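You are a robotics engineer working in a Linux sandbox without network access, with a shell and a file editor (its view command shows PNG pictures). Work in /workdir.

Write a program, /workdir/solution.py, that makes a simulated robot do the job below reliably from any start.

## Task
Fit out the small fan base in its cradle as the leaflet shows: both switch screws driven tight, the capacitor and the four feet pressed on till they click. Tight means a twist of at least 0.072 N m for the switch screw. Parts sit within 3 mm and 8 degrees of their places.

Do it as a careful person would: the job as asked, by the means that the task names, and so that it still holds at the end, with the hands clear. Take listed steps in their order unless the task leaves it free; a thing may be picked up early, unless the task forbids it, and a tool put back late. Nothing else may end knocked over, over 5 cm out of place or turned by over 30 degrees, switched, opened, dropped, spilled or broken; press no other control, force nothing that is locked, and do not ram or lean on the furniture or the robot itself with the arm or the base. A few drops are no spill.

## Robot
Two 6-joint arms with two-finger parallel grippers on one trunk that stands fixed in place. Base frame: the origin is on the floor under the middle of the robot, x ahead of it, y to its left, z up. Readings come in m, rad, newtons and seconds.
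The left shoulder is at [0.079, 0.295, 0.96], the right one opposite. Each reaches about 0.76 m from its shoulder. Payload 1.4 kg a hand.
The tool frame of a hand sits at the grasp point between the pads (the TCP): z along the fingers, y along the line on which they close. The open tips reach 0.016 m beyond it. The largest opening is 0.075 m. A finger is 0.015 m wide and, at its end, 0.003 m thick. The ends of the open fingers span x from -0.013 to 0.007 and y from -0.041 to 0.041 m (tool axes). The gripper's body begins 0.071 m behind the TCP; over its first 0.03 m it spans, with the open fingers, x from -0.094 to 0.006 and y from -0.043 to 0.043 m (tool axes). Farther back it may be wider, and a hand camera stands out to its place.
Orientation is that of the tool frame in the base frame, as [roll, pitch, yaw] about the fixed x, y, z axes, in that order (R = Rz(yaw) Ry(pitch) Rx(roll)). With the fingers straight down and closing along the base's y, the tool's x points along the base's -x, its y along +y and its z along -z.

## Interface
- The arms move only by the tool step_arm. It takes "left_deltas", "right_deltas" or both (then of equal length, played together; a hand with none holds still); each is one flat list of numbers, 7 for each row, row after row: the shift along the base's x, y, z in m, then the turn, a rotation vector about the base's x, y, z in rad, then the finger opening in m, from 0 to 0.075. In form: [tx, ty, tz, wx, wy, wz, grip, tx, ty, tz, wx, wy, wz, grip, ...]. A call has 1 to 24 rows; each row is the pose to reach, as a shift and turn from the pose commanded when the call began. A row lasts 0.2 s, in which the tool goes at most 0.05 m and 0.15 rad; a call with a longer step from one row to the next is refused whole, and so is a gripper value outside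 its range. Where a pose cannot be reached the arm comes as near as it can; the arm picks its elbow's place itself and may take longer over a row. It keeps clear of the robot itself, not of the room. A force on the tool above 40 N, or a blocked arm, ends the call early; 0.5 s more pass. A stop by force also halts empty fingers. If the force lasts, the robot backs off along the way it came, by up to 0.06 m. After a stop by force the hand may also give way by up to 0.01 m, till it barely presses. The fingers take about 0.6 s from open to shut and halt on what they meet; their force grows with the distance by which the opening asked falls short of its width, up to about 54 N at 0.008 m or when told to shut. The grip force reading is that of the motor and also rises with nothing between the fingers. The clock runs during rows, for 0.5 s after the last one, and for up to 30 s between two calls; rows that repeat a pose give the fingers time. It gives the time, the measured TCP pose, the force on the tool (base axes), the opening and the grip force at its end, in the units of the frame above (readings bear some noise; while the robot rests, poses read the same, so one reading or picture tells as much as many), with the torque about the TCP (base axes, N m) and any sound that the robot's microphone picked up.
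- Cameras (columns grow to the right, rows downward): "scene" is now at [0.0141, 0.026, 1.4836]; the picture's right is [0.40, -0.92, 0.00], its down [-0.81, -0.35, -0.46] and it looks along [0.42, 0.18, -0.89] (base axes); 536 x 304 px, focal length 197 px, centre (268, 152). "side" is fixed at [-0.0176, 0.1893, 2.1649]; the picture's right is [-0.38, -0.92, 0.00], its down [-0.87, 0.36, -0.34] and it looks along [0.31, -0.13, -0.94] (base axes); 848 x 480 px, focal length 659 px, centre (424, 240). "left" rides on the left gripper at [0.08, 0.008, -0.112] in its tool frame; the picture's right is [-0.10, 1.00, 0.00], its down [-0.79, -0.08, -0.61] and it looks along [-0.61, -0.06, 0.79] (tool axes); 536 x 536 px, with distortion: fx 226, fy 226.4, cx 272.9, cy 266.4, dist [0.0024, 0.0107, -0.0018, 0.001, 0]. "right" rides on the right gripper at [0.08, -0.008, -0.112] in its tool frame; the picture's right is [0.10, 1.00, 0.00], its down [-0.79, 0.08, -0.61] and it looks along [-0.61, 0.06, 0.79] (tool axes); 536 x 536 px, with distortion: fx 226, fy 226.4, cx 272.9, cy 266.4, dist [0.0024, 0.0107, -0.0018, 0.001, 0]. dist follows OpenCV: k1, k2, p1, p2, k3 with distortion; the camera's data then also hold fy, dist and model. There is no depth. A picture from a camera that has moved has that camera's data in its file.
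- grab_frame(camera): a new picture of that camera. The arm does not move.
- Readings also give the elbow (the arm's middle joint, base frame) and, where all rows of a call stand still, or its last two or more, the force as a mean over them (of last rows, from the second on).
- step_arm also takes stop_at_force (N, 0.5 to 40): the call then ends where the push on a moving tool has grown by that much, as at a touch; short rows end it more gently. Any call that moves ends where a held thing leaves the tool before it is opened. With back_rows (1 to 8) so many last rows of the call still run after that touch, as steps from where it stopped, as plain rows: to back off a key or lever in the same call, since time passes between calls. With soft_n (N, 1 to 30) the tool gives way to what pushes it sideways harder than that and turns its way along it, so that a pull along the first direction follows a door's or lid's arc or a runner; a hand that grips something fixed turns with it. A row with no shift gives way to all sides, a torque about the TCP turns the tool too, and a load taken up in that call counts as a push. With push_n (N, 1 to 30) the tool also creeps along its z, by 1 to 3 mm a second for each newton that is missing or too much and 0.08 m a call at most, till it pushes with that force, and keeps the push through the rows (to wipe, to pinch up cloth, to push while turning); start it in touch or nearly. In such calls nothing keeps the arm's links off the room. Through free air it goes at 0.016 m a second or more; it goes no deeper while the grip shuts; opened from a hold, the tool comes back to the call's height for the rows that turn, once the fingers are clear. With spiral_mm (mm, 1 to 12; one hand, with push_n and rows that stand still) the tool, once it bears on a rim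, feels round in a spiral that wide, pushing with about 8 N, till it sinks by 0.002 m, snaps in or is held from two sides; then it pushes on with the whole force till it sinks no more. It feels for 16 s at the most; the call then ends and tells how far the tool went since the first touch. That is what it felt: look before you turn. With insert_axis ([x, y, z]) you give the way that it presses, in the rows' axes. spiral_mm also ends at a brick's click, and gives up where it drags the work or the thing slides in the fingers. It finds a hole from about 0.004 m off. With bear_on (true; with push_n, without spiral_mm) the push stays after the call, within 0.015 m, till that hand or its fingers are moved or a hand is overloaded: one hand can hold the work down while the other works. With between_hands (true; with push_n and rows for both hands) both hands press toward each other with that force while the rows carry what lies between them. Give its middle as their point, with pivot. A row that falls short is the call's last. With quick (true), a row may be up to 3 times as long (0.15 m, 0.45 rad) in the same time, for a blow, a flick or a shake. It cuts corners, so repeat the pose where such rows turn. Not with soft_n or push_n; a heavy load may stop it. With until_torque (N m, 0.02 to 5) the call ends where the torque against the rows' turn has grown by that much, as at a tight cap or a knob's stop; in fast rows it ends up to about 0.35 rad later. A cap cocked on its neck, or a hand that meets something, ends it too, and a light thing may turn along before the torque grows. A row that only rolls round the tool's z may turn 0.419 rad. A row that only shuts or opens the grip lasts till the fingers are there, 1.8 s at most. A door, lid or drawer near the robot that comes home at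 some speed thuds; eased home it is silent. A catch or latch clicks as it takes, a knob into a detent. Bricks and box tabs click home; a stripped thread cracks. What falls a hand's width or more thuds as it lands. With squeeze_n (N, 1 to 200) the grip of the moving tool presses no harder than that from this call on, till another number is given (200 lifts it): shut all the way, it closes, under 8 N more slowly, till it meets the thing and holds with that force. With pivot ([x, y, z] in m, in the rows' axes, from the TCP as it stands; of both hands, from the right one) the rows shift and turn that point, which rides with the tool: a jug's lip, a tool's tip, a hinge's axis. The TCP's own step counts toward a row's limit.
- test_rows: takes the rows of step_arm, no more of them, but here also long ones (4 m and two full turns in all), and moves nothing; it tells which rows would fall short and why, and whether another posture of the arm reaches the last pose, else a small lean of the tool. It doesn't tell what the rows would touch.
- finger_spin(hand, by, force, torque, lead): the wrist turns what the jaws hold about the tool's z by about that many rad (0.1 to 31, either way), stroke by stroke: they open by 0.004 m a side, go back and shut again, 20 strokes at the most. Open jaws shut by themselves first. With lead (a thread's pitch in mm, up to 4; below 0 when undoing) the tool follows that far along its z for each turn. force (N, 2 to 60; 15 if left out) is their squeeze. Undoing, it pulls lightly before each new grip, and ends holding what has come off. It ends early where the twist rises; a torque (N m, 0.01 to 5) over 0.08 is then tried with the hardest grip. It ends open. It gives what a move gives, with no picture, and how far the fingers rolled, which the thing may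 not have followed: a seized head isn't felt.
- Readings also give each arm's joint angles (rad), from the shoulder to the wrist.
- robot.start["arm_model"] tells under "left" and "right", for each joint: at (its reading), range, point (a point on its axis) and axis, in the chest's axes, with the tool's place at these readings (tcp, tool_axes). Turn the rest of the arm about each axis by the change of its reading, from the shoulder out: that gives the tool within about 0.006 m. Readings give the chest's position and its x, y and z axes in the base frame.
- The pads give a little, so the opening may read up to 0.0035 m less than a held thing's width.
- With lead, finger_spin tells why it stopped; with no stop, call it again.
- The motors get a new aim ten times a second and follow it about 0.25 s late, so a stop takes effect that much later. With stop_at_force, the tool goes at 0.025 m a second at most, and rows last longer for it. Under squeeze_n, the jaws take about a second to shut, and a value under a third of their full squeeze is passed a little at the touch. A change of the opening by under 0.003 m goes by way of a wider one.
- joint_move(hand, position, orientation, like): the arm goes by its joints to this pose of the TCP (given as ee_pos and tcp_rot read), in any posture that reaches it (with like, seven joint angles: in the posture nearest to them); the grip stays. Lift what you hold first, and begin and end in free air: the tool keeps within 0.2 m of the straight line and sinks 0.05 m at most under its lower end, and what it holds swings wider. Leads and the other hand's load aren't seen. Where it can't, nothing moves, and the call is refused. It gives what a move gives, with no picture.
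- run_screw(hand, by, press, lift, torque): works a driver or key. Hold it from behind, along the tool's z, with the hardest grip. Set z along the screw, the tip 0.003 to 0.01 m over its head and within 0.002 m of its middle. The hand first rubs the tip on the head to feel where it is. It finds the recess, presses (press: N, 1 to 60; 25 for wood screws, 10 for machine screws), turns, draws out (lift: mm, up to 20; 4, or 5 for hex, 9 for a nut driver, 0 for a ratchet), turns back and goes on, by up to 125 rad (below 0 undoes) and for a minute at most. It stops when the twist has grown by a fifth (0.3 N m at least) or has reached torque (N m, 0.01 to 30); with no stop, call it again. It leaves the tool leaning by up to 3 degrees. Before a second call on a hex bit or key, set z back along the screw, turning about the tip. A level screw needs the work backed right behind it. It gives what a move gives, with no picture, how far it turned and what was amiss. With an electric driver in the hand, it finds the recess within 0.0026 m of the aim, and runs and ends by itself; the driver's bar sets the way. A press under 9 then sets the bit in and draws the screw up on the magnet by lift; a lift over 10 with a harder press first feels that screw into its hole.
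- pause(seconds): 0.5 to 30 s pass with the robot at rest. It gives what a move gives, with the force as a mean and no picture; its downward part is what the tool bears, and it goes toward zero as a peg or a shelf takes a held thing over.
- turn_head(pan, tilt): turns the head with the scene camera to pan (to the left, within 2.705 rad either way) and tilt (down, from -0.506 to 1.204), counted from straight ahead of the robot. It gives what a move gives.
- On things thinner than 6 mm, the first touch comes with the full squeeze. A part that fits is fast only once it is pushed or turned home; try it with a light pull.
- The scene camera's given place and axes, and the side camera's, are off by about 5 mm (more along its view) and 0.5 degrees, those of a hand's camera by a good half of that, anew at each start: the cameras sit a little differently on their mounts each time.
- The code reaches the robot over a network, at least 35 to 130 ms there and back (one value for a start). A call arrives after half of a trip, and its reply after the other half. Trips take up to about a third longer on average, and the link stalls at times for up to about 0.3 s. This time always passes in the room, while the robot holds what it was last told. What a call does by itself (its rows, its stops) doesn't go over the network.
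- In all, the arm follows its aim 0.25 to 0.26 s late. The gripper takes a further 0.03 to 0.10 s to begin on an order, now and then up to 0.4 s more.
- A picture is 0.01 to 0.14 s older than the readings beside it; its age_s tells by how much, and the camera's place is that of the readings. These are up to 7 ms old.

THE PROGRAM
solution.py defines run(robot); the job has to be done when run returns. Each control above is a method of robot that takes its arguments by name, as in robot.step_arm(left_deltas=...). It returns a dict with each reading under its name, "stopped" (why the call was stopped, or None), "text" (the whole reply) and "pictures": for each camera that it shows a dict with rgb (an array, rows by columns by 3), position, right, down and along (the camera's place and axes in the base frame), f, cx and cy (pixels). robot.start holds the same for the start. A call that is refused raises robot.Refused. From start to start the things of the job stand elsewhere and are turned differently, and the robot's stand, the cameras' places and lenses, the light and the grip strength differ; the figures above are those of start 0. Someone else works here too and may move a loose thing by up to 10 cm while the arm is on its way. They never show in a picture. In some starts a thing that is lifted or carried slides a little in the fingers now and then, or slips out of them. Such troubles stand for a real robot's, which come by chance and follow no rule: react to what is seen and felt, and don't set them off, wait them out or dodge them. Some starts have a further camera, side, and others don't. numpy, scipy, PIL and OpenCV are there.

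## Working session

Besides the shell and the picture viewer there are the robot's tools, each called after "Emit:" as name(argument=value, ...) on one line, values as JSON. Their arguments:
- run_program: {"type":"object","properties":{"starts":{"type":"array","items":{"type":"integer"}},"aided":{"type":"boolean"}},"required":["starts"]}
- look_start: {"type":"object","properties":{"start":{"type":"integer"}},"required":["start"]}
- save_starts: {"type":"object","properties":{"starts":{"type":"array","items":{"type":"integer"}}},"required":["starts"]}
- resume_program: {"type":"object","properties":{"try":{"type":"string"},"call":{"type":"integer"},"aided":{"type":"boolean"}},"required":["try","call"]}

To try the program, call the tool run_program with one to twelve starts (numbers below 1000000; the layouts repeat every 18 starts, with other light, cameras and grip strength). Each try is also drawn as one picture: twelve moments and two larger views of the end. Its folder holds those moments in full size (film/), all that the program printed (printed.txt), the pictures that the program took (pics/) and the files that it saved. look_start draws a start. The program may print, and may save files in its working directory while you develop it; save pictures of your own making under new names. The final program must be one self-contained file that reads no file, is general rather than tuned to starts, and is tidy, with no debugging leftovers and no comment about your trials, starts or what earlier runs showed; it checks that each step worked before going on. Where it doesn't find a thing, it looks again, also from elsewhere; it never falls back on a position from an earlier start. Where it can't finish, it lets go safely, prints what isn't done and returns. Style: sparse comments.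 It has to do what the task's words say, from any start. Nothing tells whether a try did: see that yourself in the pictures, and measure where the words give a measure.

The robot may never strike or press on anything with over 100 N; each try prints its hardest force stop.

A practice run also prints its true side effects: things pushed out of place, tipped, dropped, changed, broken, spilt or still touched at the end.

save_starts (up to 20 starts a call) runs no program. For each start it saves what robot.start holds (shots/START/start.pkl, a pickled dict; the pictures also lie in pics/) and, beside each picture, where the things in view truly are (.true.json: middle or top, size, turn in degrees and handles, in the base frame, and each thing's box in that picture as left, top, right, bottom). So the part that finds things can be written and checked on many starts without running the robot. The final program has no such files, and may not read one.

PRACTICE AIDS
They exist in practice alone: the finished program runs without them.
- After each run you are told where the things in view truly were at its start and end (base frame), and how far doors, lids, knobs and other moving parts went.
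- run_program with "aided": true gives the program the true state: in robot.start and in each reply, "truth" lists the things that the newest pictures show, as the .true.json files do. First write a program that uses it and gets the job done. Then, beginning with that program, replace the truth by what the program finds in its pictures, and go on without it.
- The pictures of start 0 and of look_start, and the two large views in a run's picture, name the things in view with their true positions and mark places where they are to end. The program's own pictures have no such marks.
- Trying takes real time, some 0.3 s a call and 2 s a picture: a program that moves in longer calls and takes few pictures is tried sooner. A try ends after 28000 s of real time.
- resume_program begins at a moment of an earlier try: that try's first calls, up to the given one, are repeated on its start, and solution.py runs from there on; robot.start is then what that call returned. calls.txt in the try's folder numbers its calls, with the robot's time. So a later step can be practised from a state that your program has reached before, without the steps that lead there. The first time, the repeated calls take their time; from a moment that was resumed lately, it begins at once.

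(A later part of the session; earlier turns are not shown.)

```bash
cd /workdir && wc -l src/*.py && cat src/arm.py src/world.py
```

```text
   265 src/arm.py
    31 src/devarm.py
   125 src/devlog.py
   340 src/find.py
    55 src/hand.py
   472 src/handle.py
    29 src/job.py
   138 src/kin.py
    85 src/kinds.py
   115 src/parts.py
   207 src/plan.py
   360 src/screw.py
   160 src/see.py
   107 src/shape.py
   219 src/world.py
  2708 total


# ---------------------------------------------------------------- the arms

FRICTION, SAG = np.array([[9, 32, 18, 16, 16, 12], [0, -4, -4, 0.5, 0, 0]]) * 1e-3
# a short pulse of the aim moves a joint by GAIN times what the pulse has beyond BREAKAWAY
GAIN, BREAKAWAY = np.array([0.8, 0.68, 0.62, 0.54, 0.6, 0.62]), np.array([12, 28, 16, 11, 14.5, 12.5]) * 1e-3
SCATTER = np.array([2.5, 2, 4, 2, 1.3, 1.5]) * 1e-3
STIFFNESS = np.array([80, 80, 80, 40, 10, 10.0])
LOWEST, HIGHEST = np.array([-9, -9, 0.42, -9, -9, -9]), np.array([9, 9, 2.55, 9, 9, 9])
OPEN = 0.075


class Trouble(Exception):
    pass


class Dropped(Trouble):
    pass


class Blocked(Trouble):
    pass


def gravity_torque(chain, F):
    tau = np.zeros(6)
    at = np.array([apply(M, p) for M, p in zip(F, chain.P)])
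    ax = np.array([M[:3, :3] @ a for M, a in zip(F, chain.A)])
    masses = ((1, chain.P[1] + (0, 0, 0.13), 1.47), (2, chain.P[2] + (-0.05, 0, 0.12), 0.98), (3, chain.P[3] + (0, 0, 0.04), 0.47),
              (4, chain.wrist, 0.4), (5, apply(chain.home, (-0.04, 0, -0.09)), 0.6))
    for i, p, m in masses:
        lever = apply(F[i], p) - at[:i + 1]
        tau[:i + 1] += 9.81 * m * (ax[:i + 1, 1] * lever[:, 0] - ax[:i + 1, 0] * lever[:, 1])
    return tau


class Arm:
    # errors: joint zeros, sag, gear play, the shoulder's place, the camera's place (6 each)
    USUAL = np.r_[[0] * 6, 0, 0.5, 1.5, 3.5, 3.5, 0, -2.6, -1.8, -0.5, -0.8, -2, -1.4, [0] * 12] * 1e-3
    SPREAD = np.r_[8, 12, 12, 50, 25, 45, 0.1, 0.5, 1, 2, 4, 0.1, 0.4, [0.8] * 5, 2, 2, 2, 2, 2, 0.1, 3, 3, 3, 5, 5, 5] * 1e-3

    def __init__(self, robot, name):
        self.robot, self.name, self.chain = robot, name, Chain(robot.start, name)
        self.side, self.root = self.chain.side, self.chain.P[0]
        self.note(robot.start)
        self.lens = inv(self.chain.fk(self.q)) @ View(robot.start['pictures'][name]).told
        self.errors, self.sure = self.USUAL.copy(), None
        self.sent, self.grip = self.chain.fk(self.q), min(self.gap, OPEN)
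        self.play, self.fix, self.load, self.clicks = np.zeros(6), np.eye(4), None, 0
        self.tint, self.tint_doubt, self.dbg = np.array([0.12, -0.23]), 0.4, []
        elbow, wrist = self.chain.P[2:4]
        self.forearm = pose(rot(EY * math.atan2(*(wrist - elbow)[::2])), elbow)

    def note(self, reply):
        """The pose is read more finely than the joints, but says little about a nearly straight elbow: use both."""
        q = np.array(reply[self.name + '_joint angles'])[[0, 1, 3, 4, 5, 6]]
        T, R = self.chain.fk(q), Rotation.from_euler('xyz', reply[self.name + '_tcp_rot']).as_matrix()
        weight = np.repeat([12, 2], 3)
        J = self.chain.jacobian(q) * weight[:, None]
        left = np.r_[reply[self.name + '_ee_pos'] - T[:3, 3], rotvec(R @ T[:3, :3].T)] * weight
        self.q = q + np.linalg.solve(J.T @ J + np.eye(6), J.T @ left)
        self.gap, self.reply = reply[self.name + '_finger_gap'], reply

    # where the hand truly is

    def links(self, q, play, tau=None):
        e = self.errors
        tau = gravity_torque(self.chain, self.chain.frames(q)) if tau is None else tau
        stand = pose(None, self.root) @ twist(e[18:24]) @ pose(None, -self.root)
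        return stand, q + e[:6] + e[6:12] * tau + e[12:18] * play

    def tool(self, q=None):
        stand, true = self.links(self.q, self.play) if q is None else self.links(q, 0)
        return self.fix @ stand @ self.chain.fk(true)

    def mount(self):
        return self.lens @ twist(self.errors[24:])

    def reach(self, tools):
        """For the tool's poses the true joint angles, and the room left to the limits."""
        true, room = self.chain.ik(pose(None, self.root) @ inv(self.fix @ pose(None, self.root) @ twist(self.errors[18:24])) @ tools)
        q = true - self.errors[:6]
        limits = np.minimum(q - np.maximum(self.chain.lo + FRICTION, LOWEST), np.minimum(self.chain.hi - FRICTION, HIGHEST) - q)
        return true, np.minimum(limits.min(-1), np.where(room < 0, room, 9))

    def solve(self, T):
        """The readings at which the tool is at T, and the room left."""
        true, room = self.reach(T)
        return 2 * true - self.links(true, 0)[1], room

    def measure_mount(self, views):
        """The fingers in the pictures tell how the camera sits on the hand."""
        bare = [copy.copy(v) for v in views]
        for v in bare:
            v.T, v.hiders = self.lens, []
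        fit = fit_edges([finger_outline(v.gap / MM) for v in bare], np.eye(4), bare, Arm.SPREAD[24:], (12, 10, 8, 6, 4, 3, 2, 1.5, 1.5))
        if fit.share > 0.5:
            blur = 9 * np.linalg.inv(fit.info + np.eye(6) * 1e2) + np.diag([0.25e-3] * 3 + [1e-3] * 3) ** 2
            A = adjoint(self.lens)
            self.sure = untwist(inv(self.lens) @ inv(fit.T) @ self.lens), A.T @ np.linalg.inv(blur) @ A

    def balls(self, gap=None):
        hand = hand_balls(round((self.grip if gap is None else gap) / MM), self.side)
        if self.load is None:
            return hand
        pts = apply(self.load.held, self.load.shape.skin)
        return np.vstack([hand, np.c_[pts, np.zeros(len(pts))]])

    def solids(self):
        tool = self.tool()
        parts = [(hand_shape(round(self.gap / MM)), tool), (CAMERA, tool @ self.lens), (FOREARM, self.chain.frames(self.q)[2] @ self.forearm)]
        return parts + ([(self.load.shape, tool @ self.load.held)] if self.load else [])

    # moving

    def send(self, aims, grip=None, **options):
        """One row for each of these motor aims, and more where a step would be too long."""
        self.grip = self.grip if grip is None else float(np.clip(grip, 0, OPEN))
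        far = 2.8 if options.get('quick') else 0.95
        poses, last = [], self.sent
        for q in aims:
            T = self.chain.fk(np.clip(q, np.maximum(self.chain.lo + 0.003, LOWEST - 0.13), self.chain.hi - 0.003))
            d = untwist(inv(last) @ T)
            n = max(1, math.ceil(max(np.linalg.norm(d[:3]) / 0.05, np.linalg.norm(d[3:]) / 0.15) / far))
            poses += [between(last, T, k / n) for k in range(1, n + 1)]
            last = T
        while poses:
            rows = [np.r_[T[:3, 3] - self.sent[:3, 3], rotvec(T[:3, :3] @ self.sent[:3, :3].T), self.grip] for T in poses[:24]]
            n = next((i for i, r in enumerate(rows) if np.linalg.norm(r[3:6]) > 2.8), len(rows))
            self.note(self.robot.step_arm(**{self.name + '_deltas': np.ravel(rows[:n]).tolist()}, **options))
            self.sent, poses = poses[n - 1], poses[n:]
            self.clicks += 'snap' in self.reply['text']
            if self.reply['stopped']:
                self.sent, poses = self.chain.fk(self.q), []
            if self.load and self.gap < 0.002:
                raise Dropped('the %s has slipped out' % self.load.name)

    def friction(self, q):
        return FRICTION + (0, 0.0028 * (abs(gravity_torque(self.chain, self.chain.frames(q))[1]) - 10), 0, 0, 0, 0)

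    def ease(self, q, force=(0, 0, 0), at=None):
        """The motor aim that leaves the joints at ease at q, while the tool presses with this force."""
        force = force(q) if callable(force) else force
        lever = np.zeros(3) if at is None else apply(pose(self.chain.fk(q)[:3, :3]), at)
        wrench = np.r_[force, np.cross(lever, force)] + (0, 0, 9.81 * self.load.kind.mass if self.load else 0, 0, 0, 0)
        return q + self.chain.jacobian(q).T @ wrench / STIFFNESS + SAG

    def follow(self, path, grip=None, pace=1.0, force=(0, 0, 0), at=None, **options):
        """Along the joint path, with the friction made up for."""
        aims, last = [], self.q
        for q in path:
            d = untwist(inv(self.chain.fk(last)) @ self.chain.fk(q))
            n = max(1, math.ceil(max(np.linalg.norm(d[:3]) / 0.04, np.linalg.norm(d[3:]) / 0.125, abs(q - last).max() / 0.16) / pace))
            for k in range(1, n + 1):
                self.play = np.clip(self.play + (q - last) / n / 0.003, -1, 1)
                step = last + (q - last) * k / n
                aims.append(self.ease(step, force, at) + 0.9 * self.friction(step) * self.play * np.clip(abs(q - last) / 0.004, 0, 1))
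            last = q
        self.send(aims + aims[-1:], grip, **options)
        d = untwist(inv(self.chain.fk(last)) @ self.chain.fk(self.q))
        return not self.reply['stopped'] and np.linalg.norm(d[:3]) < 0.025 and np.linalg.norm(d[3:]) < 0.1

    def shake(self, path, strength, force=(0, 0, 0), at=None):
        """Along the joint path while the motors rock to and fro, which frees the joints from their friction."""
        knots = np.linspace(0, len(strength) - 1, len(path))
        middle = [self.ease(np.array([np.interp(k, knots, column) for column in np.array(path).T]), force, at) for k in range(len(strength))]
        rock = self.friction(self.q) * (1, 1, -1, 1, 1, 1)
        self.play = np.zeros(6)
        self.send([q + rock * s * (-1) ** i for i, (q, s) in enumerate(zip(middle, strength)) for _ in (0, 1)] + middle[-1:], quick=True)

    def dip(self, depth, force=0.0, at=None):
        """Lower the tool by the shoulder alone, on an arc that the other joints' friction keeps exact."""
        ease, step = self.ease(self.q, -EZ * force, at), -depth / self.chain.jacobian(self.q)[2, 1]
        self.play[1] = np.sign(step)
        aim = ease + np.eye(6)[1] * (step + 1.1 * self.friction(self.q)[1] * np.sign(step))
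        self.send([(ease + aim) / 2, aim, aim])

    def pulse(self, step, more=0):
        """Move some joints by a small step, while friction keeps the others where they are."""
        before, ease = self.q, self.ease(self.q)
        kick = np.sign(step) * (BREAKAWAY + self.friction(self.q) - FRICTION + more) + step / GAIN
        self.send([ease + kick] * 2 + [ease + step], quick=True)
        self.play = np.clip(self.play + (self.q - before) / 0.003, -1, 1)

    def settle(self, goal, weights, offset=0, tries=10):
        """Pulse the joints that serve best, till the tool's weighted error (shift and turn, base axes) is under 1.
        goal gives the wanted pose anew after each pulse, as the play in the gears shows only in pictures."""
        more, errors = np.zeros((2, 6)), []
        for turn in range(tries + 1):
            T, tool = goal(), self.tool()
            error = weights @ np.r_[(T - tool)[:3, 3], rotvec(T[:3, :3] @ tool[:3, :3].T)] + offset
            errors.append(np.linalg.norm(error))
            if errors[-1] < 1 or turn == tries or turn > 3 and min(errors[-4:]) > max(2.5, 0.9 * errors[-5]):
                return errors[-1]
            J, best = weights @ self.chain.jacobian(self.q + self.errors[:6]), (np.inf, None)
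            risk = 0.02 + 0.15 * np.sum((J * SCATTER) ** 2, 0)
            for chosen in list(itertools.product((0, 1), repeat=6))[1:]:
                A = J * chosen
                step = np.linalg.solve(A.T @ A + np.eye(6) * 300, A.T @ error)
                cost = np.sum((error - J @ step) ** 2) + 300 * step @ step + np.dot(chosen, np.minimum(risk, 0.7))
                best = min(best, (cost, step), key=lambda b: b[0])
            step, before = best[1] / max(1, abs(best[1]).max() / 0.025), self.q
            way = (step > 0).astype(int), np.arange(6)
            self.pulse(step, more[way])
            more[way] += np.clip((step - self.q + before) * np.sign(step) * 0.6, -0.003, 0.004)
            self.dbg.append((step, self.q - before, error))

    def fingers(self, grip, **options):
        self.send([self.ease(self.q)] * 2, grip, **options)

    def anchor(self):
        """Make the commanded pose known again."""
        T = self.chain.fk(self.q)
        like = list(self.reply[self.name + '_joint angles'])
        turn = Rotation.from_matrix(T[:3, :3]).as_euler('xyz').tolist()
        try:
            self.note(self.robot.joint_move(hand=self.name, position=T[:3, 3].tolist(), orientation=turn, like=like))
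        except self.robot.Refused:
            pass
        self.sent = T


class Rig:
    """Learns the arms' errors and the base's place from every picture that shows the base."""

    def __init__(self, arms, base):
        self.arms, self.base, self.sightings = arms, base, []

    def add(self, view, fit):
        tau = gravity_torque(view.arm.chain, view.arm.chain.frames(view.q))
        blur = 4 * np.linalg.inv(fit.info + np.eye(6) * 1e2) + np.diag([0.25e-3] * 3 + [0.6e-3] * 3) ** 2
        self.sightings.append((view.arm, view.q, view.play, tau, inv(view.T) @ fit.T, blur))
        for _ in range(3 if len(self.sightings) < 16 else 1):
            self.improve()

    def improve(self):
        H, b = np.diag(np.r_[[Arm.SPREAD[k % 30] ** -2 for k in range(60)], 1e2, 1e2, 1e1]), np.zeros(63)
        for i, arm in enumerate(self.arms):
            own = slice(30 * i, 30 * i + 30)
            b[own] = (arm.USUAL - arm.errors) / arm.SPREAD ** 2
            if arm.sure is not None:
                lens = slice(30 * i + 24, 30 * i + 30)
                H[lens, lens] += arm.sure[1]
                b[lens] += arm.sure[1] @ (arm.sure[0] - arm.errors[24:])
        back = inv(self.base)
        for arm, q, play, tau, seen, blur in self.sightings:
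            stand, true = arm.links(q, play, tau)
            F = [back @ stand @ M for M in arm.chain.frames(true)]
            camera = F[-1] @ arm.chain.home @ arm.mount()
            ax = np.array([M[:3, :3] @ a for M, a in zip(F, arm.chain.A)])
            joints = np.c_[np.cross([apply(M, p) for M, p in zip(F, arm.chain.P)], ax), ax].T
            J, k = np.zeros((6, 63)), 30 * self.arms.index(arm)
            J[:, k:k + 30] = np.hstack([joints, joints * tau, joints * play, adjoint(back @ pose(None, arm.root)), adjoint(camera)])
            J[:, 60:] = -np.eye(6)[:, [0, 1, 5]]
            r = untwist(camera @ seen)
            W = np.linalg.inv(blur + joints @ joints.T * 1e-3 ** 2)
            if sum(s[0] is arm for s in self.sightings) > 3:
                W = W / max(1, r @ W @ r / 20) ** 0.8
            H += J.T @ W @ J
            b -= J.T @ W @ r
        x = np.linalg.solve(H, b)
        for i, arm in enumerate(self.arms):
            arm.errors = arm.errors + x[30 * i:30 * i + 30]
        self.base = self.base @ flat(x[60], x[61], 0, x[62])


# ---------------------------------------------------------------- the bench

TRUNK = Shape().prism(rect(300, 400, 0, (-20, 0)), 0, 1600, edges='')
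for _y in (-300, 300):
    TRUNK.prism(disc(130, (60, _y), 8), 800, 1010, edges='')
TRUNK.done()
LEAFLET = Shape().prism(rect(300, 520, 0, (310, 0)), 0, 260, rect(120, 520, 0, (400, 0)), edges='').done()


class Thing:
    """T: its pose while it lies somewhere. held: its pose in the tool frame while a hand has it."""

    def __init__(self, name, T, rest):
        self.name, self.kind, self.shape = name, KINDS[name], KINDS[name].shape
        self.T, self.held, self.rest, self.fitted, self.misses = T, None, rest, False, []

    @property
    def at(self):
        return apply(self.T, self.kind.middle)


class Bench:
    """What is known to stand where, and the ways round it."""

    def __init__(self, robot):
        self.robot = robot
        self.arms = [Arm(robot, name) for name in HANDS]
        self.rig, self.things, self.ceiling, self.clutter = None, [], TABLE + 0.16, None
        self.rng, self.learning = np.random.default_rng(0), True

    @property
    def base(self):
        return self.rig.base

    def other(self, arm):
        return self.arms[arm is self.arms[0]]

    def solids(self):
        fixed = [(shape, self.base) for shape in (BASE, CRADLE, LEAFLET)] if self.rig else []
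        return fixed + [(t.shape, t.T) for t in self.things if t.T is not None]

    def room(self, arm, tools, balls=None, but=None, alone=False):
        """For each of the tool's poses the least distance of the hand from everything else."""
        tools, balls = np.reshape(tools, (-1, 4, 4)), arm.balls() if balls is None else balls
        if len(tools) > 120:
            return np.concatenate([self.room(arm, tools[k:k + 120], balls, but, alone) for k in range(0, len(tools), 120)])
        pts = (balls[:, :3] @ tools[:, :3, :3].transpose(0, 2, 1) + tools[:, None, :3, 3]).reshape(-1, 3)
        r = np.tile(balls[:, 3], len(tools))
        d = pts[:, 2] - self.ceiling
        solids = [(shape, T) for shape, T in self.solids() if but is None or T is not but.T] + [(TRUNK, np.eye(4))]
        if not alone:
            other = self.other(arm)
            solids += other.solids()
        low, high = pts.min(0), pts.max(0)
        for shape, T in solids:
            middle, within = apply(T, shape.ball[:3]), shape.ball[3] + 0.04
            if np.linalg.norm(middle - middle.clip(low, high)) < within + 0.05:
                near = np.nonzero(np.einsum('ij,ij->i', pts - middle, pts - middle) < (within + r) ** 2)[0]
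                if len(near):
                    d[near] = np.minimum(d[near], shape.depth(apply(inv(T), pts[near])))
        if self.clutter is not None:
            near = pts[:, 2] - r < TABLE + 0.09
            d[near] = np.minimum(d[near], self.clutter.distance(pts[near]))
        return (d - r).reshape(len(tools), -1).min(1)

    def free(self, arm, a, b, margin):
        n = int(abs(b - a).max() / 0.06) + 3
        s = np.linspace(0, 1, n)
        room = self.room(arm, [arm.tool(a + k * (b - a)) for k in s])
        way = np.linalg.norm((arm.tool(a) - arm.tool(b))[:3, 3]) + 0.1 * abs(b - a).max()
        slope = 0.3 * way * (abs(b - a)[[0, 4, 5]].max() > 0.02)
        return (room >= np.minimum(margin, np.minimum(room[0] + slope * s, room[-1] + slope * (1 - s)) - 0.002)).all()

    def raised(self, arm, q, rise):
        T = arm.tool(q)
        inward = unit(np.r_[arm.root[:2] - T[:2, 3], 0])
        for pull in (0, 0.15, 0.3, 0.6):
            up, room = arm.solve(shifted(T, (EZ + inward * pull) * rise))
            if room > 0:
                return up
        return q

    def route(self, arm, goal, margin=0.025):
        rises = sorted(((a, b) for a in (0, 0.04, 0.08, 0.14) for b in (0, 0.04, 0.08, 0.14)), key=sum)
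        for hub in (False, True):
            for a, b in rises:
                way = [self.raised(arm, arm.q, a)] * (a > 0) + [self.raised(arm, goal, b)] * (b > 0) + [goal]
                if hub:
                    middle = (arm.q + goal) / 2
                    way.insert(int(a > 0), np.r_[middle[0], 0.25, 1.3, 1.3, middle[4:]])
                if all(self.free(arm, p, q, margin) for p, q in zip([arm.q] + way, way)):
                    return way
        return None

    def travel(self, arm, goal, grip=None, may_clear=True):
        arm.grip = arm.grip if grip is None else grip
        for _ in range(2):
            way = self.route(arm, goal)
            if way is None and may_clear:
                self.park(self.other(arm))
            for margin in (0.025, 0.012, 0.004):
                way = way or self.route(arm, goal, margin)
            if way is None:
                return False
            arrived = arm.follow(way)
            arm.fix = np.eye(4)
            if arrived:
                return True
            say('not arrived', (arm.q - goal) * 1e3)
            arm.anchor()
        return False

    def go(self, arm, goal, grip=None):
        if not self.travel(arm, goal, grip):
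            raise Blocked('the %s arm does not get where it is sent' % arm.name)

    def park(self, arm):
        away = np.array([0.95 * arm.side * arm.chain.A[0, 2], -0.1, 1.55, 1.2, math.pi / 2, 0])
        if abs(arm.q - away).max() > 0.1:
            self.travel(arm, away, may_clear=False)

    # looking

    def outlooks(self, arm, target, distance, spin=None, tilt=None, thing=None):
        """Postures from which the arm's camera sees the point (and past all but the thing), the best first."""
        n, u = 2500, self.rng.uniform
        heading = math.atan2(*(target - arm.root)[1::-1]) + u(-0.5, 0.5, n) * (spin is None)
        turn = u(-2.2, 2.2, n) if spin is None else spin + u(-0.3, 0.3, n)
        lean = u(-0.3, 1.0, n) if tilt is None else tilt + u(-0.15, 0.15, n)
        R = Rotation.from_euler('ZYZ', np.c_[heading, -lean, turn]).as_matrix() @ DOWN
        aside, far = u(-0.4, 0.4, n), distance / u(0.4, 1, n)
        ray = np.einsum('nij,nj->ni', R, np.c_[u(-0.42, -0.12, n), aside, np.ones(n)])
        ray /= np.linalg.norm(ray, axis=1)[:, None]
        eyes, tools = target - ray * far[:, None], np.tile(np.eye(4), (n, 1, 1))
        tools[:, :3, :3], tools[:, :3, 3] = R, eyes - R @ arm.lens[:3, 3]
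        q, room = arm.reach(tools)
        ok = np.nonzero((room > 0.05) & (ray[:, 2] < -0.3))[0]
        cost = far / distance / -ray[:, 2] + aside ** 2 + 0.08 * abs(q - arm.q).max(1)
        ok = ok[np.argsort(cost[ok])][:400]
        if len(ok):
            ok = ok[self.room(arm, tools[ok]) > 0.03][:100]
        if thing is not None:
            pts = apply(thing.T, thing.shape.skin[::2])
            walls = [(shape, inv(T)) for shape, T in self.solids() if T is not thing.T]
            hid = {k: np.any([shape.blocks(apply(back, pts), apply(back, eyes[k])) for shape, back in walls], 0).mean() for k in ok[:40]}
            ok = sorted(hid, key=lambda k: cost[k] + 5 * hid[k])
        return [arm.solve(tools[k])[0] for k in ok[:12]]

    def face(self, arm, target, distance, **how):
        for q in self.outlooks(arm, np.asarray(target), distance, **how):
            if self.route(arm, q) is not None and self.travel(arm, q):
                return True
        return False

    def look_at(self, arm, target, distance, **how):
        return self.look(arm) if self.face(arm, target, distance, **how) else None

    def dress(self, view):
        """Work out where the camera was, by the joints and by the base in the picture, and what may hide things from it."""
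        arm = view.arm
        stand, true = arm.links(view.q, view.play)
        tool = stand @ arm.chain.fk(true)
        view.fix = view.earlier
        if view.seen is not None:
            A = adjoint(pose(None, -tool[:3, 3]) @ self.base)
            stiff = A.T @ np.diag(1 / np.square([0.003] * 3 + [0.008] * 3)) @ A
            now, before = (untwist(inv(self.base) @ T) for T in (tool @ arm.mount() @ view.seen, inv(view.earlier) @ self.base))
            x = np.linalg.solve(view.info / 4 + 3 * stiff, view.info / 4 @ now + 2 * stiff @ before)
            view.fix = self.base @ inv(self.base @ twist(x))
        view.tool = view.fix @ tool
        view.T = view.tool @ arm.mount()
        view.hiders = [(hand_shape(round(view.gap / MM)), view.tool, 0.0012), (hand_shape(round(view.beside[1] / MM)), view.beside[0], 0.003)]
        view.hiders += [(t.shape, t.T, -0.0003 if t.name == 'plate' else 0.0008) for t in self.things if t.T is not None]
        view.load = view.tool @ arm.load.held if arm.load else None
        if arm.load:
            view.hiders.append((arm.load.shape, view.load, 0.0012))

    def look(self, arm):
        view = View(self.robot.grab_frame(camera=arm.name)['pictures'][arm.name])
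        view.arm, view.q, view.play, view.gap, view.earlier = arm, arm.q, arm.play, arm.gap, arm.fix
        view.beside, view.seen, view.share = (self.other(arm).tool(), self.other(arm).gap), None, 0.0
        self.dress(view)
        if len(view.visible(BASE, self.base)) > (150 if self.learning else 60):
            known = sum(s[0] is arm for s in self.rig.sightings) > 3
            fit = fit_edges(BASE, self.base, [view], [0.006] * 3 + [0.02] * 3, (5, 4, 3, 2, 1.5, 1.5)) if known else None
            if fit is None or fit.share < 0.6:
                search = (42, (-0.1, -0.05, 0, 0.05, 0.1)) if self.learning else (15,)
                guess = view.T @ inv(swing_to_match(BASE, self.base, view, *search)) @ self.base
                other = fit_edges(BASE, guess, [view], [0.02] * 3 + [0.1] * 3, (10, 8, 6, 5, 4, 3, 2, 2, 1.5, 1.5)) if self.learning else \
                    fit_edges(BASE, guess, [view], [0.006] * 3 + [0.02] * 3, (6, 5, 4, 3, 2, 1.5, 1.5), self.base)
                fit = other if fit is None or other.share > fit.share + 0.1 else fit
            view.share = fit.share
            if fit.share > 0.5:
                view.seen, view.info = inv(view.T) @ fit.T, fit.info
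                if self.learning:
                    self.rig.add(view, fit)
                self.dress(view)
        arm.fix = view.fix
        view.hiders += [(BASE, self.base, 0), (CRADLE, self.base, 0)]
        return view

    def find_base(self):
        pan, tilt = self.robot.start['head pan, tilt']
        for turn in (0, 0.4, -0.4, 0.8, -0.8):
            self.robot.turn_head(pan=pan + turn, tilt=tilt)
            view = View(self.robot.grab_frame(camera='scene')['pictures']['scene'])
            hsv = cv2.cvtColor(view.rgb, cv2.COLOR_RGB2HSV)
            teal = (abs(hsv[..., 0] - 92.0) < 9) & (hsv[..., 1] > 90) & (hsv[..., 2] > 30)
            outlines = cv2.findContours(teal.astype(np.uint8), cv2.RETR_EXTERNAL, cv2.CHAIN_APPROX_NONE)[0]
            for outline in sorted(outlines, key=cv2.contourArea, reverse=True)[:3]:
                middle, size, angle = cv2.minAreaRect(view.on_level(outline[:, 0], TABLE + 0.075)[:, :2].astype(np.float32))
                if 0.13 < min(size) < 0.2 and 0.18 < max(size) < 0.25:
                    yaw = math.radians(angle + 90 * (size[0] > size[1]))
                    yaw += math.pi * (np.dot(middle, (math.cos(yaw), math.sin(yaw))) < 0)
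                    self.rig = Rig(self.arms, flat(*middle, TABLE, yaw))
                    return
        raise Trouble('the fan base is not in sight')
```

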